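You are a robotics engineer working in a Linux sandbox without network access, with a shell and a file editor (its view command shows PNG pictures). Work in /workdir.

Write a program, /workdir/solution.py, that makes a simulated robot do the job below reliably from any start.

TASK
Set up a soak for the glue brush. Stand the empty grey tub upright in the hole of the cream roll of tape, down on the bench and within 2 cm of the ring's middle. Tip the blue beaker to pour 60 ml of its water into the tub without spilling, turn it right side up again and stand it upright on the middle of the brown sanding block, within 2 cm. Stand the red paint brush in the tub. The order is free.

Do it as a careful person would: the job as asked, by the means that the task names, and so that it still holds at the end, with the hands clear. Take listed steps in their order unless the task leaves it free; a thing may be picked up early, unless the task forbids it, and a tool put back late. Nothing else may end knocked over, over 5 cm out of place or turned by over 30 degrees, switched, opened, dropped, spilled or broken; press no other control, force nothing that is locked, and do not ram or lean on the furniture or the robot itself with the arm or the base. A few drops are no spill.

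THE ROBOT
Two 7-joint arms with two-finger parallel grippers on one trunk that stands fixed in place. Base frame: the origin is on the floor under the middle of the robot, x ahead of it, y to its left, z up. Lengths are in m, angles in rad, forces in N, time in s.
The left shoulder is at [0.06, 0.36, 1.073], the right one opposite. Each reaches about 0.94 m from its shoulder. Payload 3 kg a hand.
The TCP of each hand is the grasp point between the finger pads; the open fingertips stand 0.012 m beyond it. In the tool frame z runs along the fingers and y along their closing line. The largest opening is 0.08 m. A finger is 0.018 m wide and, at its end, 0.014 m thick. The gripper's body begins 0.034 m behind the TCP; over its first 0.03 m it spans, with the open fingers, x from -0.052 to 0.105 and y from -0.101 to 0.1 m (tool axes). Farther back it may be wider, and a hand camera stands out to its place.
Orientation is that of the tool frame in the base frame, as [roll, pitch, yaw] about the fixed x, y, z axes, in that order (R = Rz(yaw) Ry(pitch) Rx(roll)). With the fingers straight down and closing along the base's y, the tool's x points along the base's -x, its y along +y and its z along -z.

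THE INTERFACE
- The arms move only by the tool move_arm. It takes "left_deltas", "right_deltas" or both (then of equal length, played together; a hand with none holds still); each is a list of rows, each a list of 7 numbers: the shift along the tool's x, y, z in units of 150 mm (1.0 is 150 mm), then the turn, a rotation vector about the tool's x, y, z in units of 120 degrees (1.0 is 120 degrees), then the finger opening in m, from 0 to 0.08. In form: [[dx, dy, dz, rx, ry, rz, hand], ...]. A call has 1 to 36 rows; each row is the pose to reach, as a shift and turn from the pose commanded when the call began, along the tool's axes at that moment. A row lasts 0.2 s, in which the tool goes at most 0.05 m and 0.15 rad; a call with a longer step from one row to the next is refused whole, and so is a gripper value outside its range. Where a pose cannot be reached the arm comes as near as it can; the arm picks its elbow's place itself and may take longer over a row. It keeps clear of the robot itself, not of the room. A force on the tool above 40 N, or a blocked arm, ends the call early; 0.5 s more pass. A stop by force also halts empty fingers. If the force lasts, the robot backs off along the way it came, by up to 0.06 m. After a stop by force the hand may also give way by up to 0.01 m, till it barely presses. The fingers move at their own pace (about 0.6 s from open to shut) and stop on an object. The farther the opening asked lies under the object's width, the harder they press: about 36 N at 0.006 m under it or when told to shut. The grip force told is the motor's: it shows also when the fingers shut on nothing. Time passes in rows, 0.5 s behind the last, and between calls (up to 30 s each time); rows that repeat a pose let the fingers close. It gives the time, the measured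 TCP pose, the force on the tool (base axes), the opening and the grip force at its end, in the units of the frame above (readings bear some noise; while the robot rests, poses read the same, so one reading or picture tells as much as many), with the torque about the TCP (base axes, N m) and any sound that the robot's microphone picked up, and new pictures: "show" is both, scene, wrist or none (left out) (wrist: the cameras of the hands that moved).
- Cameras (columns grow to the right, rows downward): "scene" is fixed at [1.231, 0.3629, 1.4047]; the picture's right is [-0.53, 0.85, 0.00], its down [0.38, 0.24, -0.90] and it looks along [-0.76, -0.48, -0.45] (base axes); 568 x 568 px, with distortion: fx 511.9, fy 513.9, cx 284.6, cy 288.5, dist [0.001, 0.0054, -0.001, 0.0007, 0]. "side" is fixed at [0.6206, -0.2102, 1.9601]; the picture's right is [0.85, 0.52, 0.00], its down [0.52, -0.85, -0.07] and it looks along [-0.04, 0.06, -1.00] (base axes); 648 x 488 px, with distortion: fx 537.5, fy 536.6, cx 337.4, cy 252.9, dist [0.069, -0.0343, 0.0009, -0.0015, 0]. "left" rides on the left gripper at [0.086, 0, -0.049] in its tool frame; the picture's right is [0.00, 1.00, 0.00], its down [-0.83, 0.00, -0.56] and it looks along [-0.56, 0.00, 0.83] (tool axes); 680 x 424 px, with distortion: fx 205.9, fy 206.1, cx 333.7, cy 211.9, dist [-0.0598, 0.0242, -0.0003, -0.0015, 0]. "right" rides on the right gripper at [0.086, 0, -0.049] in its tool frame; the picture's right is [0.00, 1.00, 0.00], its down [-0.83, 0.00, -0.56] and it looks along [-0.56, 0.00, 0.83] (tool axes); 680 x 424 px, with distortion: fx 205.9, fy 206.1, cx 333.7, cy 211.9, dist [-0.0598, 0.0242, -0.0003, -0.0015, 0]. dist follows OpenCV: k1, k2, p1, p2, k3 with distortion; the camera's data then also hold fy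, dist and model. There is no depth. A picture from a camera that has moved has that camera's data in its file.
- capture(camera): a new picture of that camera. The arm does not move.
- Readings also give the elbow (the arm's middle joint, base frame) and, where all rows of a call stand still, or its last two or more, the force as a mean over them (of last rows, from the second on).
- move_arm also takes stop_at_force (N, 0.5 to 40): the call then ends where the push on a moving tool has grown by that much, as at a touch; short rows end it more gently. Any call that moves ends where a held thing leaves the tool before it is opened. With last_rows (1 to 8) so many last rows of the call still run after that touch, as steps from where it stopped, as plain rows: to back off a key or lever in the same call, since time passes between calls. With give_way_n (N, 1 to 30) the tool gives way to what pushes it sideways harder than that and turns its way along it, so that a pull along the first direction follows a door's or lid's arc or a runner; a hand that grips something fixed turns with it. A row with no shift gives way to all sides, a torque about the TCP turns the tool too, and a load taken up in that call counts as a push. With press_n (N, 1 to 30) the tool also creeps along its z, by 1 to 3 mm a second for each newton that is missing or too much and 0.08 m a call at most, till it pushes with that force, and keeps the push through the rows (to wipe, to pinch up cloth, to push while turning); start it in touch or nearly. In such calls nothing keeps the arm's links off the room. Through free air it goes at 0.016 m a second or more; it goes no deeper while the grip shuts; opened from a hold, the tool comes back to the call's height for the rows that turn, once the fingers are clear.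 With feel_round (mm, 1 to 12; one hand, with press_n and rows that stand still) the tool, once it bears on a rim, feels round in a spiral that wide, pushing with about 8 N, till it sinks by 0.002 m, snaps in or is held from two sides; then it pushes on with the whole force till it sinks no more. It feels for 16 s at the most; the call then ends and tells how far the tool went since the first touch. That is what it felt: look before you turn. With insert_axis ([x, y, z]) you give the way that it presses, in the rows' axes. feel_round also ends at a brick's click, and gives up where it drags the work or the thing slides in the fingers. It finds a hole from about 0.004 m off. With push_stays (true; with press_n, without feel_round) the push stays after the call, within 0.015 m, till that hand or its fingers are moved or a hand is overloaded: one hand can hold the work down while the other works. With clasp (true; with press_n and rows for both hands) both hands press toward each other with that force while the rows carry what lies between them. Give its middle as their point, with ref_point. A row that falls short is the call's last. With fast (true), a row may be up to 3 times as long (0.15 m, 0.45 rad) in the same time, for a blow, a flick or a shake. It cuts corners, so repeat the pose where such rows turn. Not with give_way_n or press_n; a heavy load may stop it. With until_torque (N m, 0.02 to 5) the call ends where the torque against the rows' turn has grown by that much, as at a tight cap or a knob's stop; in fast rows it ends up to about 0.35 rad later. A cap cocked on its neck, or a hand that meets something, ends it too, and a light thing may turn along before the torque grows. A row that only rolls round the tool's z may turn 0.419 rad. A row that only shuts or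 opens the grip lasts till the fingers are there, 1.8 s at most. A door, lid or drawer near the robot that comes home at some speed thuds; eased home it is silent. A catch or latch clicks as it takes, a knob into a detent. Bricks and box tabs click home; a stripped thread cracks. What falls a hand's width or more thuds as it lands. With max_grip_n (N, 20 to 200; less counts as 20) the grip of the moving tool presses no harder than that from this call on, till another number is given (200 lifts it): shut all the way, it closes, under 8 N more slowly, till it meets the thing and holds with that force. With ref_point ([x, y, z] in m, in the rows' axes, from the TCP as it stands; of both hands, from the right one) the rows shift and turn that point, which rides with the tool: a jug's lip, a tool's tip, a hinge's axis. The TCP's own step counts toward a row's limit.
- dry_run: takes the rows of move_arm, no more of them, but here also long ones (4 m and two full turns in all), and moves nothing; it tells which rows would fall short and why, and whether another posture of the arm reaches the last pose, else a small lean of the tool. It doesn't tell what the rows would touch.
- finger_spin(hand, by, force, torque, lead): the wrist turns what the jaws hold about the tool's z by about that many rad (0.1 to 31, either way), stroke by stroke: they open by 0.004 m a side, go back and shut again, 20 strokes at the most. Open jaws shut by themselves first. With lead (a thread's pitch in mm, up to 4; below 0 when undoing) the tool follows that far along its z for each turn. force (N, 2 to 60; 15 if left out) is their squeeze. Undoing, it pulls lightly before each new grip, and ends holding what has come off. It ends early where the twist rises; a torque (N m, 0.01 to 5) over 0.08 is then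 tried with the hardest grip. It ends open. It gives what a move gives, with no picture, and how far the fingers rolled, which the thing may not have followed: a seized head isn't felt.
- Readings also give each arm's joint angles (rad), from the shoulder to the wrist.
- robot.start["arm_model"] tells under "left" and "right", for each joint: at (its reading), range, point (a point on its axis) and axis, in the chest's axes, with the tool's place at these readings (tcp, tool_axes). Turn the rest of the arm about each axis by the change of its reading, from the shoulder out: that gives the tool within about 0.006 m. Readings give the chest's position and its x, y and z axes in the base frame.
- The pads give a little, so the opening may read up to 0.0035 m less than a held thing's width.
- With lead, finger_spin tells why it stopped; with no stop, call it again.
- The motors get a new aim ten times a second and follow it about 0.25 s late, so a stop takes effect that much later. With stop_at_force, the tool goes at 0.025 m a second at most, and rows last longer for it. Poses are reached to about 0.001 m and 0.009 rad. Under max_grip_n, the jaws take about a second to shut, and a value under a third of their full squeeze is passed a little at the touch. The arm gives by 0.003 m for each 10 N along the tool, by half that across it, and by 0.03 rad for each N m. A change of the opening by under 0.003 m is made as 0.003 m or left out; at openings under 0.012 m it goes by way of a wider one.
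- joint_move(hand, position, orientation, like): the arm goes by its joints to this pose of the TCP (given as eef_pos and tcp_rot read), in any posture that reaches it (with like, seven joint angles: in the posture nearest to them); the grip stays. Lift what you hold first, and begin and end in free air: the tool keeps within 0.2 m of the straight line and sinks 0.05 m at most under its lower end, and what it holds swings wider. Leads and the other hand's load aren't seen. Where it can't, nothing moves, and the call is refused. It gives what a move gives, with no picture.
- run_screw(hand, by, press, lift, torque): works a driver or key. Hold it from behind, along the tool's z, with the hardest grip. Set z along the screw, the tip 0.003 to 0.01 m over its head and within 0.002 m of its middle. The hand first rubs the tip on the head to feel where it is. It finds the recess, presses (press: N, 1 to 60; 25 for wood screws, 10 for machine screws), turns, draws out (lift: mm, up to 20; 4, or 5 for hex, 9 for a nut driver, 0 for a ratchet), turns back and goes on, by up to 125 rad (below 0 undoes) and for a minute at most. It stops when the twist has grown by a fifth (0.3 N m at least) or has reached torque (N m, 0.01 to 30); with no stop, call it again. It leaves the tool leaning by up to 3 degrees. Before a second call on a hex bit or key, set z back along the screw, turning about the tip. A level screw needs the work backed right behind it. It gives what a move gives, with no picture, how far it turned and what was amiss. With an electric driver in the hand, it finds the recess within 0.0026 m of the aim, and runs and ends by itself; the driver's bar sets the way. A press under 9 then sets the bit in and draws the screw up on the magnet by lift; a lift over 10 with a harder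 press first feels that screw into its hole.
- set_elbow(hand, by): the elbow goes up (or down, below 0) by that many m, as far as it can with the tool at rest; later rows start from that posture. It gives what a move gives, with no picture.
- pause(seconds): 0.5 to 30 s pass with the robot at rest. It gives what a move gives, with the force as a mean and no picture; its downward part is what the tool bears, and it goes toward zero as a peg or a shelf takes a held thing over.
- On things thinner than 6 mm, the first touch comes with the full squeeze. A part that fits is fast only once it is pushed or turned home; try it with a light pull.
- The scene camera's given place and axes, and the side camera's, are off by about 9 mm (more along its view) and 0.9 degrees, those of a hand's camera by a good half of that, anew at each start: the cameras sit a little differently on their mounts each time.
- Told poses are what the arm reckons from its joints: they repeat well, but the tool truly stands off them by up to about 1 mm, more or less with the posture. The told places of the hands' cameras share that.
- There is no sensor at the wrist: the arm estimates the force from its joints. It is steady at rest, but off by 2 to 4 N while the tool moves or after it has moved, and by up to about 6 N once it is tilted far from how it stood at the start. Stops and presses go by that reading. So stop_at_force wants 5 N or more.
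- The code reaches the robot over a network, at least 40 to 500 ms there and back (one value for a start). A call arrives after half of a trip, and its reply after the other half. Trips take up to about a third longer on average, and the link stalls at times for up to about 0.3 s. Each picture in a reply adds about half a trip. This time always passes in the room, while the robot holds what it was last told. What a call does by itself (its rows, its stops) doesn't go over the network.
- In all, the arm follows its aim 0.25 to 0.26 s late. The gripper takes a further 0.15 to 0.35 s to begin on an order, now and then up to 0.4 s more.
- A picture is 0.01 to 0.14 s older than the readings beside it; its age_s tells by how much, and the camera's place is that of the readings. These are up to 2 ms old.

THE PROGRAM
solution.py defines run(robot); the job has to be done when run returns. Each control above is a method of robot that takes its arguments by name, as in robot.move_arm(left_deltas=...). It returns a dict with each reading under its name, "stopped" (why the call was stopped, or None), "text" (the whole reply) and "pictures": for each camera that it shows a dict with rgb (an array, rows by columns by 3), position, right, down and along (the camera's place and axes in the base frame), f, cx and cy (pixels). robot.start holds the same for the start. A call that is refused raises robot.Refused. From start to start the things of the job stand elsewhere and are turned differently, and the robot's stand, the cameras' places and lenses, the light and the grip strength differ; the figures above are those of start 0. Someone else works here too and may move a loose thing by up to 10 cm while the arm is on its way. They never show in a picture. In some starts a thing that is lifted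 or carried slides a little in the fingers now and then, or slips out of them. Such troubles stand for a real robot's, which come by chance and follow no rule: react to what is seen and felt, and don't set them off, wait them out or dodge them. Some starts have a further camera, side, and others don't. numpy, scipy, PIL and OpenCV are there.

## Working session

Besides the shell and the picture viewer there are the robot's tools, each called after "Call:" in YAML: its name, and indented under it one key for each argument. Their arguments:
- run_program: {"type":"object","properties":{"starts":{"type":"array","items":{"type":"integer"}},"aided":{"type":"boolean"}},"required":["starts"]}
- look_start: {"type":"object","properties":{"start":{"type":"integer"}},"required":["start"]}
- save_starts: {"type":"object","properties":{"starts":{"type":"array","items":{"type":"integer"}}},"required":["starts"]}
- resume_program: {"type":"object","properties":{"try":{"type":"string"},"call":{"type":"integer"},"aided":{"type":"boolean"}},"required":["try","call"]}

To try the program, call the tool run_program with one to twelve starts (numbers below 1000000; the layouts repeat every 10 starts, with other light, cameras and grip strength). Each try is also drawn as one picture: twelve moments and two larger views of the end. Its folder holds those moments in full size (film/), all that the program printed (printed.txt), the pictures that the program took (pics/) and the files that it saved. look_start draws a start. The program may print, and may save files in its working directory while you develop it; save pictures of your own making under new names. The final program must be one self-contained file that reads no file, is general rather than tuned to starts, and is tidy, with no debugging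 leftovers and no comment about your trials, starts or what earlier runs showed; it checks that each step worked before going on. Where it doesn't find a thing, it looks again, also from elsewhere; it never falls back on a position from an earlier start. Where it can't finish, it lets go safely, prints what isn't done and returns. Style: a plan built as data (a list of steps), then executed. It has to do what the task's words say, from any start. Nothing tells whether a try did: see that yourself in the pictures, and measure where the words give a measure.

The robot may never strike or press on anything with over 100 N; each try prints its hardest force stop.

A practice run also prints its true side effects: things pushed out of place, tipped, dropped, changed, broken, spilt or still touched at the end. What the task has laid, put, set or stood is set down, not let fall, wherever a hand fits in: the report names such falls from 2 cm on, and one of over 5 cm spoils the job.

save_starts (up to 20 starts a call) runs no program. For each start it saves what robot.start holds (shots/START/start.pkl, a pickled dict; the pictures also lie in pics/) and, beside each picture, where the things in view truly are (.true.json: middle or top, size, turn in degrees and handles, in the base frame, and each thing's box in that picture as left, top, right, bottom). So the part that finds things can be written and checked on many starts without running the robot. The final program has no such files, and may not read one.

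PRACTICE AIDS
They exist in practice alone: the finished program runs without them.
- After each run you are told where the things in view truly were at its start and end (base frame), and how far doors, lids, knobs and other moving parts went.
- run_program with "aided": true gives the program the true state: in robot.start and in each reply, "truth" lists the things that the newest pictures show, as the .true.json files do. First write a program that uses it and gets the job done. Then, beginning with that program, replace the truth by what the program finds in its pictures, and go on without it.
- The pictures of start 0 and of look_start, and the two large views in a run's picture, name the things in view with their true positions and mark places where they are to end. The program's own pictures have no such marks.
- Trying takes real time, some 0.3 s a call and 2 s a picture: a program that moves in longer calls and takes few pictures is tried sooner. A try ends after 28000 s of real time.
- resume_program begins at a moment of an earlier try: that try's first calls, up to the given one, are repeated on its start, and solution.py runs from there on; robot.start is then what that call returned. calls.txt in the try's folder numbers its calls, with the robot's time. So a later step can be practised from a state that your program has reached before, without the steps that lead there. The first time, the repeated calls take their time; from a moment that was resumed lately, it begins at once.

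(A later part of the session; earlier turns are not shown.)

```bash
cd /workdir; cat src/c_routes.py src/x_dose.py src/dev.py src/devrun.py; cat gs.sh sh.sh
```

```text
# ---------------------------------------------------------------- routes

TUB_GRIP_DEPTH, BEAKER_GRIP_DEPTH, BRUSH_GRIP_AT = 0.019, 0.015, 0.140
BRUSH_SLANT = rad(16)


def backed_off(pose):
    return pose.shifted(-0.04 * pose.R[:, 2])


def swivel(pose, pivot, target, angle, count):
    """Poses that carry `pivot` to `target` while they turn by `angle` about the vertical."""
    spins = [(k / count, turn(UP * angle * k / count)) for k in range(1, count + 1)]
    return [Pose(pivot + share * (target - pivot) + spin @ (pose.p - pivot), spin @ pose.R)
            for share, spin in spins]


def tub_grip(foot, heading, lean):
    return Pose(foot + UP * (TUB_H - TUB_GRIP_DEPTH + 0.012 * np.sin(abs(lean))), tool_axes(heading, lean))


def tub_routes(arm, tub, ring):
    """Ways to take the tub from above and to carry it into the ring."""
    routes = []
    for offset, lean in product(rad(np.arange(0, 360, 20)), rad([0, 12, 24])):
        heading = arm.outward((tub + ring) / 2) + offset
        grip = tub_grip(tub, heading, lean)
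        seat = grip.shifted(ring - tub)
        poses = [grip.shifted(UP * 0.14), grip.shifted(UP * 0.05), grip, grip.shifted(UP * 0.04),
                 seat.shifted(UP * 0.04), seat, seat.shifted(UP * 0.08)]
        routes.append(Route((heading, lean), poses, 1.5 * lean + 0.15 * np.cos(offset)))
    return routes


def beaker_grip(foot, heading, lean):
    return Pose(foot + UP * (BEAKER_H - BEAKER_GRIP_DEPTH) - 0.005 * level(heading), tool_axes(heading, lean))


def beside(grip):
    """Where the open hand waits before it slides round the beaker."""
    return grip.shifted(0.03 * UP - 0.025 * grip.R[:, 2])


def beaker_routes(arm, beaker):
    """Ways to take the beaker from its side, with the camera looking down into it."""
    inward = -np.sign(arm.shoulder[1])
    routes = []
    for offset, lean in product(rad(np.arange(30, 125, 10)), rad([60, 50])):
        heading = arm.outward(beaker) + inward * offset
        grip = beaker_grip(beaker, heading, lean)
        poses = [beside(grip).shifted(UP * 0.11), beside(grip), grip, grip.shifted(UP * 0.10)]
        routes.append(Route((heading, lean), poses, 3 * (rad(60) - lean)))
    return routes


def tipped_beaker(tub, heading, tilt):
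    """The beaker, its x toward the lip, tipped over the tub's middle and just clear of its rim."""
    wall = tilt + np.arctan2(BEAKER_R - BEAKER_FOOT_R, BEAKER_H)
    rise = 0.013 + 0.012 * np.cos(tilt) ** 2 + min(BEAKER_H * np.cos(wall), (TUB_R - 0.002) / np.tan(wall))
    axes = turn(UP * heading) @ turn([0, tilt, 0])
    lip = tub + UP * (TUB_H + rise) - 0.002 * level(heading)
    return Pose(lip - axes @ [BEAKER_R, 0, BEAKER_H], axes)


def with_lip(held, skew):
    """The beaker's pose in the hand with its x turned `skew` away from the fingers' direction."""
    axis = held.R[:, 2]
    x = turn(axis * skew) @ unit(np.cross(axis, [0, 1, 0]))
    return Pose(held.p, np.column_stack([x, np.cross(axis, x), axis]))


def wrapped(angle):
    return (angle + np.pi) % (2 * np.pi) - np.pi


def carry(tool, held, goal, count=6):
    """Tool poses that take a held thing, upright as it is, to the pose `goal`."""
    now = tool @ held
    angle = wrapped(bearing(goal.R[:, 0]) - bearing(now.R[:, 0]))
    return swivel(tool, now.p, goal.p, angle, count)[:-1] + [goal @ held.inverse()]


def pour_routes(tool, held, tub, last_tilt):
    """Ways to bring the held beaker over the tub and to tip it."""
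    routes = []
    for spin, skew in product(rad(np.arange(-70, 71, 10)), rad([-40, -20, 0, 20, 40])):
        lipped = with_lip(held, skew)
        heading = bearing((tool @ lipped).R[:, 0]) + spin
        poses = carry(tool, lipped, tipped_beaker(tub, heading, 0))
        poses += [tipped_beaker(tub, heading, t) @ lipped.inverse() for t in np.linspace(0, last_tilt, 9)[1:]]
        routes.append(Route((heading, skew), poses, 0.6 * skew ** 2))
    return routes


def set_down_routes(tool, held, spot):
    """Ways to carry the beaker to where it does not hide a spot, to stand it there and to draw away."""
    routes, lipped = [], with_lip(held, 0)
    now = tool @ lipped
    for spin, aside in product(rad(np.arange(-90, 91, 15)), rad([-60, -30, 0, 30, 60])):
        heading = bearing(now.R[:, 0]) + spin
        over = Pose(at_height(spot, now.p[2]), turn(UP * heading))
        back = -0.115 * level(heading + aside)
        down = Pose(spot, over.R) @ lipped.inverse()
        poses = carry(tool, lipped, over.shifted(back))
        poses += [over @ lipped.inverse(), down, backed_off(down), backed_off(down).shifted(UP * 0.1)]
        routes.append(Route(heading, poses, 8 * max(0, back[0]) + 3 * max(0, back[1] * np.sign(spot[1]))))
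    return routes


def brush_grip(brush, flip, lean):
    """The tool round the handle; the brush's frame has x from the bristle tips to the handle, z up."""
    heading = bearing(brush.R[:, 0]) + flip
    tips = 0.012 * np.cos(lean) + 0.009 * abs(np.sin(lean))
    spot = brush.place([BRUSH_GRIP_AT - 0.006 * np.sin(lean) * np.cos(flip), 0, 0])
    return Pose(spot + UP * (tips + 0.0015), tool_axes(heading, lean))


def standing_brush(tub, heading, slant):
    """The brush on the tub's floor, its handle slanting toward `heading`."""
    axes = turn(UP * heading) @ turn([0, slant - np.pi / 2, 0])
    return Pose(tub + UP * (TUB_FLOOR + 0.002) - axes[:, 2] * BRUSH_HALF_THICK, axes)


def dip_poses(tub, heading, held):
    """Tool poses over the tub, on its floor and against its rim."""
    steep = standing_brush(tub, heading, BRUSH_SLANT / 2)
    brush = [steep.shifted(UP * (TUB_H + 0.02)), steep, standing_brush(tub, heading, BRUSH_SLANT)]
    return [pose @ held.inverse() for pose in brush]


def dip_routes(tool, held, tub):
    """Ways to turn the held brush bristles down and to stand it in the tub."""
    routes, now = [], tool @ held
    facing = bearing(np.cross(now.R[:, 1], UP))
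    for spin in rad(np.arange(-200, 201, 20)):
        over, floor, rim = dip_poses(tub, facing + spin, held)
        start = Pose(tool.p, turn(-UP * spin) @ over.R)
        poses = [Pose(tool.p + (over.p - tool.p) * k / 10,
                      turn(UP * spin * k / 10) @ tool.toward(start, k / 10).R) for k in range(1, 11)]
        routes.append(Route(facing + spin, poses + [floor, rim, backed_off(rim)]))
    return routes


def brush_routes(brush):
    """Ways to pinch the handle, with the camera at either end of the brush."""
    routes = []
    for flip, lean in [(0, 0), (0, rad(-8)), (0, rad(8)), (np.pi, rad(30)), (np.pi, rad(24))]:
        grip = brush_grip(brush, flip, lean)
        routes.append(Route((flip, lean), [grip.shifted(UP * 0.2), grip.shifted(UP * 0.06), grip]))
    return routes


def job(robot):
    j=Job(robot); j.survey(); j.find('ring'); j.at['tub']=j.at['ring']
    j.find=lambda n: None if n=='tub' else Job.find(j,n)
    j.follow=lambda v,n: None if n=='tub' else Job.follow(j,v,n)
    for step in PLAN[2:4]: carry_out(j,step,(Setback,robot.Refused))
    print(f"V0 {DOSE+j.keep:.1f} poured {DOSE + j.keep - j.water:.1f} ml.")
import pickle
LOG = []; TAG = ['']
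def TRACE(arm, r):
    if r is arm.robot.start: return
    LOG.append(dict(side=arm.side, tag=TAG[0], r={k: v for k, v in r.items() if k != 'text'}, pose=tuple(arm.pose), aim=tuple(arm.aim)))
    h = arm.side
    extra = [l for l in r['text'].split('\n') if not l.startswith(('left', 'right', 'chest', 't:'))]
    DBG.append(f"{len(LOG)} {TAG[0]} {h[0]} t={r['t']} {np.round(arm.pose.p, 4)} off={np.round((arm.pose.p-arm.aim.p)*1000,1)} o={r[h+'_opening']} g={r[h+'_gripper_force']} F={r[h+'_ft_force']} q={np.round(arm.posture,2)} {extra}")
DBG = []
def SAVE(robot):
    for e in LOG:
        for p in e['r'].get('pictures', {}).values():
            if isinstance(p['rgb'], np.ndarray): p['rgb'] = cv2.imencode('.png', p['rgb'])[1].tobytes()
    pickle.dump(dict(start=robot.start, log=LOG), open('log.pkl', 'wb'))
    open('dbg.txt', 'w').write('\n'.join(DBG) + '\n')
def PIC(hand, r):
    LOG.append(dict(side=hand.side, tag=TAG[0], r={k: v for k, v in r.items() if k != 'text'}, pose=tuple(hand.pose), aim=tuple(hand.aim), mount=tuple(hand.mount), wood=hand.wood, opening=hand.opening))
    LOG[-1]['r']['pictures'] = {k: dict(p) for k, p in r['pictures'].items()}
    DBG.append(f"{len(LOG)} {TAG[0]} picture")
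    return r
def run(robot):
    try: job(robot)
    except Setback as e: print('SETBACK',TAG[0],e)
    finally: SAVE(robot)
for d in $@; do echo -n "${d##*start}: "; grep "gauge" $d/dbg.txt | awk '{gsub(/[\[\]]/," "); printf "%s@%.0f(%s %.1f) ", $3,$5,$7,($9<$10?$9:$10)}'; echo; done
#!/bin/bash
# usage: sh.sh dir from to
sed 's/ q=\[[^]]*\]//; s/off=\[[^]]*\] //; s/; the commanded pose.*//' $1/dbg.txt | awk -v a=${2:-0} -v b=${3:-9999} '/^[0-9]/{n=$1} n>=a&&n<=b' | cut -c1-${4:-170} | awk '/ picture$/{p=$1; next} {if(p&&/^   /){print "[" p "]" $0; p=""} else print}'
```

```bash
cd /workdir; cat src/d_camera.py src/e_find.py
```

```text
# ---------------------------------------------------------------- the hand cameras

FINGER_PARTS = [box_points([-0.01, 0.01], [-0.001, 0.016], [0.0115, -0.008]),
                np.vstack([box_points([-0.01, 0.01], [0.003, 0.016], [-0.006]),
                           box_points([-0.011, 0.011], [0.014, 0.029], [-0.022, -0.04])])]
PALM = box_points([-0.02, 0.019], [-0.105, 0.105], [-0.0335, -0.04])
PAD_CORNER = np.array([0.009, 0.0093, 0.0093])


class View:
    """One picture of a hand camera, with the camera's corrected pose.

    `clear` marks what the hand does not cover; in the twin view `in_hand` the fingers count as background.
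    """

    def __init__(self, picture, tool, opening, mount, wood):
        self.rgb, self.tool, self.opening = picture["rgb"], tool, opening
        self.focal = np.array([picture["f"], picture.get("fy", picture["f"])])
        self.centre = np.array([picture["cx"], picture["cy"]])
        self.dist = np.array(picture.get("dist", np.zeros(5)), float)
        axes = np.column_stack([picture["right"], picture["down"], picture["along"]])
        self.told = Pose(np.array(picture["position"], float), Rotation.from_matrix(axes).as_matrix())
        self.pose = self.told @ mount
        self.smooth = blur(self.rgb.astype(np.float32), 0.6)
        r, g, b = cv2.split(np.log(self.smooth + 6))
        self.tones = cv2.merge([(r + g + b) / 3, r - b, g - (r + b) / 2]) - np.float32(wood)
        self.clear = np.pad(np.ones(np.subtract(self.rgb.shape[:2], 4), np.float32), 2)
        self.hide(tool.place(PALM))
        self.in_hand = self.without([])
        for part, side in product(FINGER_PARTS, (-1, 1)):
            self.hide(tool.place((part + [0, opening / 2, 0]) * [1, side, 1]))

    def distort(self, xy):
        k1, k2, p1, p2, k3 = self.dist
        x, y = xy[..., 0], xy[..., 1]
        r2 = x * x + y * y
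        gain = 1 + r2 * (k1 + r2 * (k2 + r2 * k3))
        return np.stack([x * gain + 2 * p1 * x * y + p2 * (r2 + 2 * x * x),
                         y * gain + p1 * (r2 + 2 * y * y) + 2 * p2 * x * y], -1)

    def project(self, points):
        local = (points - self.pose.p) @ self.pose.R
        xy = np.clip(local[..., :2] / np.maximum(local[..., 2:], 1e-4), -3, 3)
        return self.distort(xy) * self.focal + self.centre

    def rays(self, pixels):
        """Directions of pixels in the camera's own axes."""
        goal = (pixels - self.centre) / self.focal
        xy = goal
        for _ in range(20):
            xy = xy + 0.8 * (goal - self.distort(xy))
        return np.concatenate([xy, np.ones_like(xy[..., :1])], -1)

    def hide(self, corners):
        """Leave out what lies behind a convex body."""
        pairs = np.array(list(combinations(corners, 2)))
        share = np.linspace(0, 1, 5)[:, None, None]
        pixels = self.project(share * pairs[:, 0] + (1 - share) * pairs[:, 1]).reshape(-1, 2)
        cv2.fillConvexPoly(self.clear, cv2.convexHull(np.round(pixels).astype(np.int32)), 0)

    def without(self, bodies):
        view = copy(self)
        view.clear = self.clear.copy()
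        for corners in bodies:
            view.hide(corners)
        return view

    def from_above(self, xs, ys, z):
        """The pixel of each point of a level grid; xs run down the rows, ys along the columns."""
        grid = np.stack(np.broadcast_arrays(xs[:, None], ys, z), -1)
        return self.project(grid).astype(np.float32)


def sample(image, pixels):
    """Interpolate an image at an array of pixels; it is zero outside."""
    grid = pixels.astype(np.float32).reshape(len(pixels), -1, 2)
    return cv2.remap(image, grid, None, cv2.INTER_LINEAR).reshape(pixels.shape[:-1] + image.shape[2:])


def grey_of(rgb):
    return cv2.cvtColor(rgb, cv2.COLOR_RGB2GRAY).astype(np.float32)


def blur(image, sigma):
    return cv2.GaussianBlur(image, (0, 0), sigma)


def soften(misses, scale):
    """Residuals whose squares level off beyond `scale`, so that outliers count for little."""
    return np.sign(misses) * scale * np.sqrt(np.log1p((misses / scale) ** 2))


def landmarks(view):
    """Features of the bench as seen from above: their rays, descriptors and rough places."""
    xs, ys = np.arange(0.45, 1.0, 0.001), view.tool.p[1] + np.arange(-0.35, 0.35, 0.001)
    pixels = view.from_above(xs, ys, BENCH_GUESS)
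    top = cv2.remap(np.log(grey_of(view.rgb) + 8), pixels, None, cv2.INTER_CUBIC)
    grain = blur(top, 0.8) - blur(top, 10)
    grain = np.clip(128 + 50 * grain / (np.sqrt(blur(grain ** 2, 12)) + 0.01), 0, 255).astype(np.uint8)
    clear = (sample(view.clear, pixels) > 0.99).astype(np.uint8)
    keys, descriptors = cv2.SIFT_create(2500, contrastThreshold=0.02).detectAndCompute(
        grain, cv2.erode(clear, np.ones((15, 15))))
    if len(keys) < 20:
        raise Setback("the picture shows too little of the bench")
    cells = np.array([key.pt for key in keys])
    return unit(view.rays(sample(pixels, cells).astype(float))), descriptors, cells * 0.001 + [ys[0], xs[0]]


def shared_landmarks(views):
    """For each feature seen twice: the numbers of the two views and the two rays."""
    marks, pairs = [landmarks(view) for view in views], []
    for i, j in combinations(range(len(views)), 2):
        (rays_i, looks_i, places_i), (rays_j, looks_j, places_j) = marks[i], marks[j]
        for best, second in cv2.BFMatcher().knnMatch(looks_i, looks_j, k=2):
            a, b = best.queryIdx, best.trainIdx
            if best.distance < 0.8 * second.distance and apart(places_i[a], places_j[b]) < 0.035:
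                pairs.append((i, j, rays_i[a], rays_j[b]))
    if len(pairs) < 60:
        raise Setback("the pictures have too little in common")
    return map(np.array, zip(*pairs))


def pad_corners(view, grey):
    """Where the dark pads meet the light fingers at their tips: tool points and their pixels."""
    points, pixels = [], []
    for side in (-1, 1):
        corner = PAD_CORNER * [1, side, 1] + [0, side * view.opening / 2, 0]
        ys, zs = side * np.arange(-60, 61) * 1e-4, np.arange(-130, 71) * 1e-4
        grid = view.project(view.tool.place(corner + np.stack(np.broadcast_arrays(0, ys, zs[:, None]), -1)))
        patch = blur(sample(grey, grid), 3)
        column = np.argmax(np.gradient(patch[:90].mean(0)))
        row = np.argmax(np.gradient(patch[:, max(0, column - 55):max(1, column - 10)].mean(1)))
        points.append(corner)
        pixels.append(grid[row, column])
    return np.array(points), np.array(pixels)


def calibrate(views):
    """Find how the camera really sits on the hand, and the height of the bench."""
    first, second, rays_a, rays_b = shared_landmarks(views)
    focal, spread = views[0].focal[0], np.array([0.005, 0.005, 0.012, 0.008, 0.008, 0.008])

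    def cross_rays(x):
        """By how many pixels the rays miss each other, their height there, and pixels per m of height."""
        for view in views:
            view.pose = view.told @ Pose(x[:3], turn(x[3:6]))
        origins, axes = np.array([v.pose.p for v in views]), np.array([v.pose.R for v in views])
        a, b = (axes[first] @ rays_a[..., None])[..., 0], (axes[second] @ rays_b[..., None])[..., 0]
        normal, base = np.cross(a, b), origins[second] - origins[first]
        sine = np.linalg.norm(normal, axis=1) + 1e-6
        far_a, far_b = ((np.cross(base, ray) * normal).sum(1) / sine ** 2 for ray in (b, a))
        scale = focal / np.hypot(far_a, far_b)
        return (base * normal).sum(1) / sine * scale, origins[first, 2] + far_a * a[:, 2], sine * scale

    def misses(x, tolerance):
        return np.r_[soften(cross_rays(x)[0], tolerance), 0.3 * x[:6] / spread]

    x = np.zeros(6)
    for tolerance in (3, 0.5):
        x = least_squares(misses, x, args=[tolerance], x_scale=0.01).x
    miss, heights, _ = cross_rays(x)
    if np.sum(np.abs(miss) < 0.8) < 50:
        raise Setback("the pictures do not agree with each other")
    levels = BENCH_GUESS + np.arange(-0.02, 0.02, 0.0005)
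    crowd = np.exp(-((heights - levels[:, None]) / 0.002) ** 2).sum(1)
    bench = levels[(crowd == ndimage.maximum_filter(crowd, 17)) & (crowd > 0.2 * crowd.max())][0]
    on_bench = (np.abs(heights - bench) < 0.005) & (np.abs(miss) < 0.8)
    corners, seen = pad_corners(views[0], np.median([grey_of(view.rgb) for view in views], axis=0))

    def all_misses(x):
        _, heights, weights = cross_rays(x)
        pads = views[0].project(views[0].tool.place(corners)) - seen
        return np.r_[misses(x, 0.4), soften((heights - x[6]) * weights, 0.4)[on_bench],
                     3 * soften(pads.ravel(), 3)]

    x = least_squares(all_misses, np.r_[x, bench], x_scale=0.01).x
    return Pose(x[:3], turn(x[3:6])), x[6]


# ---------------------------------------------------------------- finding things

# Ranges of brightness, red over blue and green over both, as logarithms relative to the bench's wood.
COLOURS = {
    "grey": [(-1.8, 0.8), (-0.60, -0.20), (-0.08, 0.02)],
    "teal": [(-1.5, 0.3), (-1.30, -0.42), (-0.06, 0.10)],
    "cream": [(0.05, 0.8), (-0.24, -0.10), (-0.01, 0.07)],
    "cork": [(-0.9, 0.3), (0.28, 0.70), (0.01, 0.12)],
    "red": [(-1.3, 0.2), (0.45, 1.40), (-0.70, -0.28)],
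    "black": [(-3.0, -1.0), (-0.50, 0.40), (-0.20, 0.05)],
}
COLOUR_SLACK = np.array([0.25, 0.09, 0.04], np.float32)
EDGE_WEIGHTS = np.array([1.0, 2.0, 2.0], np.float32)

Part = namedtuple("Part", "colour points")
Shape = namedtuple("Shape", "parts headings least_score")
Fit = namedtuple("Fit", "x support seen")


def hoops(*sections, count=48):
    """Points on level circles, each given as (height, radius)."""
    round_ = np.array([level(a) for a in np.linspace(0, 2 * np.pi, count, endpoint=False)])
    return np.vstack([round_ * radius + UP * z for z, radius in sections])


def ribs(*sections):
    """Points on ellipses across the x axis, each given as (x, half width, half thickness)."""
    return np.vstack([np.roll(hoops((x, 1), count=12) * [width, thick, 1], 1, axis=1)
                      for x, width, thick in sections])


SHAPES = {
    "tub": Shape([Part("grey", hoops((0, TUB_R - 0.002), (0.003, TUB_R), (TUB_H, TUB_R))),
                  Part(None, hoops((TUB_H, TUB_R - 0.002)))], [0], 0.5),
    "ring": Shape([Part("cream", hoops((0, RING_R), (RING_H, RING_R))),
                   Part("hole", hoops((RING_H, RING_CORE_R)))], [0], 0.3),
    "beaker": Shape([Part("teal", hoops((0, BEAKER_FOOT_R), (BEAKER_H, BEAKER_R)))], [0], 0.4),
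    "block": Shape([Part("cork", box_points([-0.5, 0.5], [-0.5, 0.5], [0, 1]) * BLOCK_SIZE)],
                   rad(np.arange(0, 180, 6)), 0.25),
    "brush": Shape([Part(colour, ribs(*sections) + UP * BRUSH_HALF_THICK) for colour, sections in [
        ("black", [(0.001, 0.021, 0.005), (0.044, 0.021, 0.007)]),
        ("grey", [(0.044, 0.0205, 0.007), (0.0755, 0.0205, 0.007)]),
        ("red", [(0.0755, 0.0195, 0.006), (0.088, 0.017, 0.006), (0.110, 0.008, 0.005)]),
        ("red", [(0.110, 0.008, 0.005), (0.150, 0.0122, 0.006), (0.166, 0.0112, 0.006),
                 (0.175, 0.0075, 0.005), (0.1795, 0.001, 0.001)])]], rad(np.arange(0, 360, 6)), 0.25),
}


def wood_tone(views, bench):
    """The usual tone of the bench's front strip, by which all colours are judged."""
    tones = []
    for view in views:
        pixels = view.from_above(np.arange(0.62, 0.78, 0.004), view.tool.p[1] + np.arange(-0.2, 0.2, 0.004), bench)
        tones.append(sample(view.tones, pixels)[sample(view.clear, pixels) > 0.99])
    return np.median(np.vstack(tones), axis=0)


def likeness(tones, colour):
    low, high = np.array(COLOURS[colour], np.float32).T
    return np.exp(-(((tones - np.clip(tones, low, high)) / COLOUR_SLACK) ** 2).sum(-1))


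def plan_view(views, xs, ys, z, colours):
    """Maps of a level plane, merged over the views: two of the edges' direction, then one per colour."""
    total, weights = 0, 1e-3
    for view in views:
        pixels = view.from_above(xs, ys, z)
        tones = sample(view.tones, pixels)
        along_x, along_y = np.gradient(blur(tones * EDGE_WEIGHTS, 0.8), axis=(0, 1))
        xx, yy, xy = (along_x ** 2).sum(2), (along_y ** 2).sum(2), (along_x * along_y).sum(2)
        maps = [(xx - yy) / (xx + yy + 0.002), 2 * xy / (xx + yy + 0.002)] + [likeness(tones, c) for c in colours]
        aside = np.hypot(xs[:, None] - view.pose.p[0], ys - view.pose.p[1]) / (view.pose.p[2] - z)
        weight = cv2.erode(sample(view.clear, pixels), np.ones((5, 5))) / (1 + aside ** 2) ** 2
        total, weights = total + weight * np.array(maps), weights + weight
    unseen = np.array([0, 0] + [0.3] * len(colours))[:, None, None]
    return ((total + 1e-3 * unseen) / weights).astype(np.float32)


def stencils(shape, heading, cell, colours):
    """What plan_view would show of the shape; its origin lies in the middle."""
    half = int(max(np.abs(part.points[:, :2]).max() for part in shape.parts) * 1.2 / cell) + 3
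    owner = np.zeros((2 * half + 1,) * 2, np.uint8)
    for part in (part for part in shape.parts if part.colour):
        cells = (part.points @ turn(UP * heading).T)[:, 1::-1] / cell + half
        number = colours.index(part.colour) + 1 if part.colour in colours else 0
        cv2.fillConvexPoly(owner, cv2.convexHull(np.round(cells * 16).astype(np.int32)), number, shift=4)
    areas = [(owner == k + 1).astype(np.float32) for k in range(len(colours))]
    along_x, along_y = np.gradient(blur(np.sum(areas, axis=0), 0.8))
    edges = np.array([along_x ** 2 - along_y ** 2, 2 * along_x * along_y]) / (along_x ** 2 + along_y ** 2).sum()
    return [*edges] + [area / area.sum() for area in areas]


def search(views, shape, floor, low, high, count=3):
    """The likeliest poses of a shape that stands on `floor`, between two corners of the bench."""
    cell, colours = 0.002, list(dict.fromkeys(part.colour for part in shape.parts if part.colour in COLOURS))
    xs, ys = np.arange(low[0], high[0], cell), np.arange(low[1], high[1], cell)
    maps = plan_view(views, xs, ys, floor + shape.parts[0].points[:, 2].max(), colours)
    best, headings = np.zeros(maps.shape[1:]), np.zeros(maps.shape[1:])
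    for heading in shape.headings:
        match = [cv2.filter2D(layer, -1, stencil, borderType=cv2.BORDER_CONSTANT)
                 for layer, stencil in zip(maps, stencils(shape, heading, cell, colours))]
        score = (0.1 + match[0] + match[1]) * np.mean(match[2:], axis=0) * np.min(match[2:], axis=0).clip(0) ** 0.3
        headings[score > best], best = heading, np.maximum(best, score)
    rows, columns = np.nonzero(best == ndimage.maximum_filter(best, 15))
    order = np.argsort(-best[rows, columns])[:count]
    return [(best[i, j], Pose(np.array([xs[i], ys[j], floor]), turn(UP * headings[i, j])))
            for i, j in zip(rows[order], columns[order])]


def outline(view, points):
    """Spots along the outline of a convex body: two corner numbers and the share of the second."""
    local = (points - view.pose.p) @ view.pose.R
    flat = np.clip(local[:, :2] / np.maximum(local[:, 2:], 1e-3), -3, 3) * view.focal
    hull = cv2.convexHull(flat.astype(np.float32), returnPoints=False)[:, 0]
    lengths = np.r_[0, np.cumsum(np.linalg.norm(flat[np.roll(hull, -1)] - flat[hull], axis=1))]
    marks = np.interp(np.arange(1, lengths[-1], 2.5), lengths, np.arange(len(lengths)))
    index = marks.astype(int)
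    return hull[index], np.roll(hull, -1)[index], (marks - index)[:, None]


def steps_across(view, pixels, normals, reach, colour):
    """Offsets along the normals to the nearest good edge, and how clear it is (0 to 1).

    Far searches go by where the colour ends, near ones by any change in the picture.
    """
    offsets = np.arange(-reach - 1.5, reach + 1.6, 0.5)
    line = pixels[:, None] + normals[:, None] * offsets[:, None]
    tones = sample(view.tones, line)
    slope = np.linalg.norm(np.gradient(tones * EDGE_WEIGHTS, 0.5, axis=1), axis=2)
    if reach < 3:
        signal = np.linalg.norm(np.gradient(sample(view.smooth, line), axis=1), axis=2)
    elif colour in COLOURS:
        inside = likeness(tones, colour)
        signal = np.sqrt(slope) * (0.02 - ndimage.gaussian_filter1d(inside, 3, axis=1, order=1)).clip(0)
    else:
        signal = slope
    peaks = (signal[:, 1:-1] >= signal[:, :-2]) & (signal[:, 1:-1] > signal[:, 2:])
    best = 1 + np.argmax(peaks * signal[:, 1:-1] * np.exp(-(offsets[1:-1] / reach) ** 2 / 2), axis=1)
    rows = np.arange(len(line))
    before, top, after = signal[rows, best - 1], signal[rows, best], signal[rows, best + 1]
    fraction = np.clip(0.25 * (after - before) / (2 * top - before - after + 1e-9), -0.25, 0.25)
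    return offsets[best] + fraction, peaks[rows, best - 1] * np.clip(slope[rows, best] / 0.05 - 0.3, 0, 1)


def fit(view, model, spread, reaches, x):
    """Fit the outlines of `model(x)`, a list of convex parts, to the picture's edges.

    `spread` tells how far each number of x is expected to lie from zero.
    """
    for reach in reaches:
        parts = model(x)
        spots = [outline(view, part.points) for part in parts]

        def trace(x, ahead=0.0):
            return view.project(np.vstack([part.points[a] + (share + ahead) * (part.points[b] - part.points[a])
                                           for part, (a, b, share) in zip(model(x), spots)]))

        pixels = trace(x)
        normals = unit((trace(x, 0.01) - pixels)[:, ::-1] * [1, -1] + 1e-12)
        borders = np.cumsum([len(a) for a, _, _ in spots])[:-1]
        offsets, weights = np.hstack([
            steps_across(view, p, n, reach, part.colour)
            for part, p, n in zip(parts, np.split(pixels, borders), np.split(normals, borders))])
        seen = sample(view.clear, pixels) > 0.99
        weights *= seen * (sample(view.clear, pixels + normals * offsets[:, None]) > 0.99)

        def misses(x):
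            gaps = ((trace(x) - pixels) * normals).sum(1) - offsets
            return np.r_[weights * soften(gaps, 0.25 * reach), 0.5 * reach * x / spread]

        x = least_squares(misses, x, x_scale=spread, max_nfev=12, xtol=1e-4).x
    close = np.abs(((trace(x) - pixels) * normals).sum(1) - offsets) < 1.0
    return Fit(x, (weights * close).sum() / max(1, seen.sum()), seen.mean())


def best_fit(view, model, spread, reaches, guesses, enough):
    """Fit from one guess after another, till enough of the outline is borne out."""
    best = None
    for guess in guesses:
        result = fit(view, model, spread, reaches, np.array(guess, float))
        if best is None or result.support > best.support + 0.05:
            best = result
        if best.support > enough:
            break
    return best


def scatter(step, laps):
    """Offsets in a plane: none at first, then on ever wider circles."""
    return [(0, 0)] + [step * lap * level(k * np.pi / 3 / lap)[:2] for lap in range(1, laps + 1) for k in range(6 * lap)]


def moved(pose, x):
    """The pose shifted by x[:3] and turned about its origin by the rotation vector x[3:6]."""
    return Pose(pose.p + x[:3], turn(x[3:6]) @ pose.R)


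def placed(shape, pose):
    return [Part(part.colour, pose.place(part.points)) for part in shape.parts]


def leaning_brush(view, tub):
    """How red the picture is, at best, along the handle of a brush that leans on the tub's rim."""
    handles = [tub + UP * TUB_H + level(heading) * radius
               + (level(heading + skew) * np.sin(slant) + UP * np.cos(slant)) * np.linspace(-0.01, 0.07, 12)[:, None]
               for heading, radius, skew, slant in product(rad(np.arange(0, 360, 10)), (0.02, 0.028),
                                                           rad([-25, 0, 25]), rad(np.arange(10, 41, 10)))]
    pixels = view.project(np.array(handles))
    return (likeness(sample(view.tones, pixels), "red") * sample(view.clear, pixels)).mean(1).max()


def settle(view, shape, pose):
    """Refine the pose of a thing that stands on a level top; gives the pose and the fit."""
    spread = np.array([0.01, 0.01, 0.0004, 1e-5, 1e-5, 0.1 if len(shape.headings) > 1 else 1e-5])
    reach = max(3.0, 0.004 * view.focal[0] / np.linalg.norm(pose.p - view.pose.p))
    result = best_fit(view, lambda x: placed(shape, moved(pose, x)), spread, [reach, 3, 2, 1.5],
                      [[x, y, 0, 0, 0, 0] for x, y in scatter(0.004, 1)], 0.8)
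    return moved(pose, result.x), result
```

```bash
cd /workdir; ls runs | tail -30; bash gs.sh runs/016_*; cat k6.py
```

```text
013_start20
014_start21
014_start22
014_start23
014_start24
014_start25
014_start26
014_start27
014_start28
014_start29
015_start30
015_start31
015_start32
015_start33
015_start34
015_start35
015_start36
015_start37
015_start38
015_start39
015_start42
015_start47
016_start20
016_start22
016_start27
016_start30
016_start32
016_start34
016_start38
016_start39
20: 100.3@1(1.4 0.5) 102.1@3(3.6 0.4) 94.1@52(11.9 0.4) 84.3@59(8.4 0.2) 91.1@11(12.2 0.4) 31.7@70(0.7 0.5) 34.7@3(3.4 0.3) 29.5@2(2.4 0.3) 
22: 93.1@0(0.5 0.5) 93.5@1(0.6 0.5) 92.4@50(6.5 0.4) 59.9@61(7.4 0.5) 40.5@67(0.1 0.5) 35.4@69(0.1 0.6) 34.5@70(0.3 0.6) 38.2@1(0.4 0.4) 36.8@1(0.5 0.4) 
27: 97.3@0(0.5 0.4) 99.9@0(0.3 0.4) 89.8@55(13.1 0.3) 93.3@59(7.1 0.1) 91.4@12(12.2 0.5) 36.6@69(3.3 0.4) 34.7@1(1.0 0.3) 34.6@0(0.7 0.5) 
30: 85.9@0(0.1 0.3) 87.2@1(0.8 0.4) 75.5@53(10.7 0.3) 55.7@62(10.1 0.3) 36.1@68(0.7 0.5) 27.3@70(0.3 0.5) 32.9@1(1.9 0.2) 27.8@0(0.5 0.3) 
32: 82.2@0(0.2 0.4) 81.4@0(0.1 0.4) 83.3@51(3.7 0.3) 30.1@70(1.1 0.5) 23.7@73(0.0 0.5) 20.9@74(0.1 0.5) 20.6@0(0.3 0.2) 18.2@0(0.5 0.3) 
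34: 83.5@0(0.7 0.6) 82.1@1(0.5 0.5) 81.4@50(3.2 0.4) 31.6@70(0.5 0.6) 26.2@73(0.4 0.6) 20.1@75(0.1 0.5) 18.1@1(1.1 0.4) 16.4@0(0.7 0.3) 
38: 93.0@0(0.7 0.5) 92.7@0(0.4 0.5) 89.5@51(7.4 0.2) 43.7@66(1.0 0.5) 35.3@69(0.2 0.6) 29.1@70(0.3 0.6) 27.5@0(0.2 0.3) 27.7@0(0.1 0.4) 
39: 96.3@0(0.7 0.4) 94.6@0(0.1 0.5) 91.9@50(7.5 0.3) 61.4@60(7.5 0.3) 41.9@66(0.1 0.5) 34.5@68(0.2 0.5) 29.2@1(0.8 0.2) 33.0@0(0.4 0.5) 
from data2 import *
allm=[]
for d in sorted(glob.glob('runs/01[3456]_*')):
    V=views(d,lambda n,e:e['tag'] in('take_beaker','pour','stand_beaker') and .055<e['opening']<.07)
    out=[];held=None
    for v in V:
        if 'beaker' not in v.truth: continue
        if v.truth['beaker']['centre'][2]<.8915: held=v.tool.inverse()@tpose(v,'beaker'); ref=None; out.append('|')
        h,r=track(v,SHAPES['beaker'],held,.001,.7); m=h.place(UP*BEAKER_H)
        if ref is None: ref=m
        dm=(m-ref)@held.R; ax=held.R[:,2]; along=(m-ref)@ax; lat=np.linalg.norm((m-ref)-along*ax)
        tilt=np.degrees(tilt_of(v.tool@h)); out.append(f"{tilt:.0f}:{lat*1000:.1f}/{along*1000:.1f}"); held=h
    print(d[5:8],d[-2:],' '.join(out))
```

```bash
cd /workdir; bash gs.sh runs/013_* runs/014_* runs/015_*; cat data2.py
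```

```text
20: 100.1@1(1.8 0.4) 101.4@1(1.3 0.5) 101.5@48(6.0 0.3) 72.1@58(7.6 0.3) 53.4@63(0.5 0.4) 41.3@66(0.5 0.5) 44.2@2(2.4 0.3) 40.6@0(0.0 0.4) 
21: 84.9@0(0.5 0.5) 85.6@0(0.7 0.4) 87.0@52(6.0 0.3) 50.1@64(6.9 0.4) 33.7@70(0.1 0.5) 25.7@73(0.2 0.4) 28.2@0(0.2 0.2) 24.8@1(0.7 0.3) 
22: 93.3@0(0.5 0.4) 93.4@0(0.6 0.4) 92.7@49(5.1 0.3) 56.1@62(5.9 0.5) 38.4@68(0.1 0.5) 31.9@69(0.1 0.5) 34.7@1(0.6 0.3) 31.3@0(0.7 0.3) 
23: 85.0@0(0.5 0.6) 84.8@1(0.7 0.5) 80.5@53(6.6 0.4) 49.9@64(6.7 0.4) 32.3@70(0.3 0.5) 26.0@73(0.2 0.5) 29.3@1(1.4 0.4) 25.1@0(0.7 0.4) 
24: 
25: 83.0@0(0.4 0.5) 85.4@0(0.6 0.5) 81.3@50(3.5 0.4) 33.9@69(0.4 0.5) 25.6@72(0.1 0.5) 14.3@3(3.8 0.4) 20.7@0(0.2 0.5) 
26: 85.5@0(0.6 0.5) 87.3@0(0.5 0.5) 81.9@51(6.6 0.3) 49.8@64(6.6 0.4) 31.0@69(0.2 0.5) 27.9@70(0.3 0.5) 32.0@0(0.3 0.3) 24.9@2(3.1 0.3) 
27: 97.2@0(0.3 0.4) 97.7@0(0.1 0.4) 88.7@51(7.4 0.3) 71.7@58(7.7 0.3) 48.8@64(0.6 0.4) 39.5@67(0.2 0.5) 39.2@68(0.3 0.5) 41.2@0(0.5 0.3) 41.2@1(1.2 0.6) 
28: 83.5@0(0.4 0.4) 84.8@1(2.6 0.5) 78.8@51(3.9 0.4) 32.0@70(0.5 0.5) 24.4@72(0.1 0.5) 24.5@0(0.2 0.3) 21.9@1(1.1 0.2) 
29: 97.6@0(0.4 0.5) 96.4@0(0.1 0.5) 96.5@50(7.1 0.3) 65.8@60(7.4 0.3) 44.7@66(0.1 0.5) 34.1@69(0.1 0.5) 31.9@1(0.9 0.3) 34.5@0(0.4 0.6) 
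30: 85.6@0(0.5 0.3) 87.7@1(0.6 0.4) 74.0@52(9.3 0.2) 54.0@63(8.7 0.3) 35.2@69(0.4 0.5) 26.3@71(0.3 0.5) 28.3@0(1.0 0.2) 26.0@0(0.4 0.3) 
31: 81.7@1(2.6 0.4) 83.1@0(0.6 0.5) 79.7@52(5.4 0.4) 45.3@66(5.3 0.5) 28.0@72(0.4 0.5) 23.7@74(0.1 0.5) 22.0@0(0.2 0.3) 17.5@1(1.2 0.4) 
32: 81.6@0(0.1 0.4) 81.8@0(0.2 0.4) 82.1@52(4.9 0.3) 43.9@66(5.8 0.5) 26.6@72(0.2 0.5) 23.7@73(0.0 0.5) 20.4@74(0.1 0.5) 19.3@1(0.5 0.3) 18.3@0(0.7 0.3) 
33: 86.7@0(0.1 0.5) 87.1@0(0.3 0.5) 83.5@52(5.1 0.3) 54.4@63(5.7 0.4) 35.9@69(0.3 0.5) 27.4@72(0.2 0.5) 28.6@0(0.1 0.2) 26.4@0(0.2 0.4) 
34: 83.6@0(0.9 0.6) 82.2@1(0.6 0.5) 79.2@51(3.8 0.4) 34.4@70(0.6 0.6) 24.3@74(0.1 0.5) 22.2@75(0.0 0.5) 27.1@0(0.4 0.3) 18.7@1(1.5 0.5) 
35: 88.5@0(0.4 0.4) 90.2@1(1.2 0.4) 85.3@51(6.2 0.4) 55.7@62(6.4 0.4) 34.5@68(0.2 0.5) 31.7@70(0.1 0.5) 31.4@70(0.1 0.6) 32.9@0(0.4 0.4) 30.8@0(0.1 0.3) 
36: 95.2@0(0.3 0.3) 95.2@0(0.3 0.4) 93.5@49(5.9 0.3) 57.2@61(6.9 0.4) 39.6@67(0.2 0.5) 32.6@68(0.1 0.6) 35.6@0(0.2 0.2) 33.3@0(0.7 0.2) 
37: 82.0@1(0.6 0.4) 82.1@0(0.2 0.5) 76.7@53(5.7 0.4) 45.3@65(5.9 0.5) 26.9@71(0.1 0.5) 24.5@73(0.1 0.5) 22.7@74(0.2 0.5) 10.4@3(2.9 0.4) 11.1@1(1.7 0.5) 
38: 95.5@1(0.6 0.5) 95.5@0(0.7 0.5) 84.0@48(8.1 0.3) 44.0@66(0.8 0.4) 36.4@68(0.2 0.5) 33.4@0(0.3 0.2) 36.6@0(0.7 0.6) 
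39: 95.1@1(0.8 0.4) 93.1@0(0.1 0.4) 95.4@51(6.1 0.3) 59.8@61(6.6 0.3) 40.1@67(0.3 0.5) 33.6@69(0.3 0.6) 34.2@1(0.4 0.3) 34.8@0(0.2 0.6) 
42: 82.0@0(0.2 0.5) 80.7@1(0.6 0.5) 76.9@53(7.8 0.2) 27.3@71(0.6 0.5) 23.8@73(0.1 0.5) 20.2@74(0.3 0.5) 8.6@1(1.2 0.4) 20.7@0(0.8 0.1) 
47: 85.3@0(0.1 0.4) 88.3@0(1.0 0.4) 75.3@54(8.5 0.3) 57.3@61(7.8 0.4) 37.3@67(0.6 0.5) 30.1@70(0.1 0.5) 26.4@71(0.3 0.5) 27.4@0(0.7 0.3) 26.1@2(1.9 0.4) 
import sys,time,os
for f in os.environ.get('SRC','a_head d_camera e_find f_water').split(): exec(open(f'src/{f}.py').read())
from dl import *
np.set_printoptions(suppress=True,precision=2,linewidth=200)
NAMES={'glue tub':'tub','masking tape':'ring','water beaker':'beaker','sanding block':'block','paint brush':'brush'}
def views(d,only=None):
    D=load(d); s=int(d.split('start')[1]); out=[]
    for i,e in enumerate(D['log']):
        side=e['side']
        if 'mount' in e and (only is None or only(i+1,e)):
            v=View(e['r']['pictures'][side],Pose(*e['pose']),e['opening'],Pose(*e['mount']),e['wood']); v.tag=e['tag']; v.side=side; v.start=s; v.n=i+1; v.e=e
            v.truth={NAMES[t['name']]:t for t in e['r'].get('truth',[]) if t['name'] in NAMES}; out.append(v)
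    return out
def tpose(v,n):
    t=v.truth[n]; R=turn(UP*rad(t['yaw']+(180 if n=='brush' else 0)))
    if n=='brush': return Pose(at_height(t['centre'],0.85)-R[:,0]*0.088,R)
    return Pose(np.array(t['centre'])-UP*dict(tub=.0425,ring=.0125,beaker=.04,block=.015)[n],R)
def draw(v,parts,label='',pad=25,size=300):
    px=np.vstack([v.project(p.points) for p in parts])
    c=(px.min(0)+px.max(0))/2; h=max(np.ptp(px,axis=0).max()/2+pad,30); sc=size/2/h; o=c-h
    M=np.array([[sc,0,-o[0]*sc],[0,sc,-o[1]*sc]]); im=cv2.warpAffine((v.rgb*(0.6+0.4*v.clear[...,None])).astype(np.uint8),M,(size,size),flags=cv2.INTER_CUBIC)
    for p in parts:
        a,b,s=outline(v,p.points)
        for q in v.project(p.points[a]+s*(p.points[b]-p.points[a]))[::2]: cv2.circle(im,tuple(np.round((q-o)*sc*8).astype(int).tolist()),4,(0,255,0),-1,cv2.LINE_AA,3)
    return tile(im,label)
```

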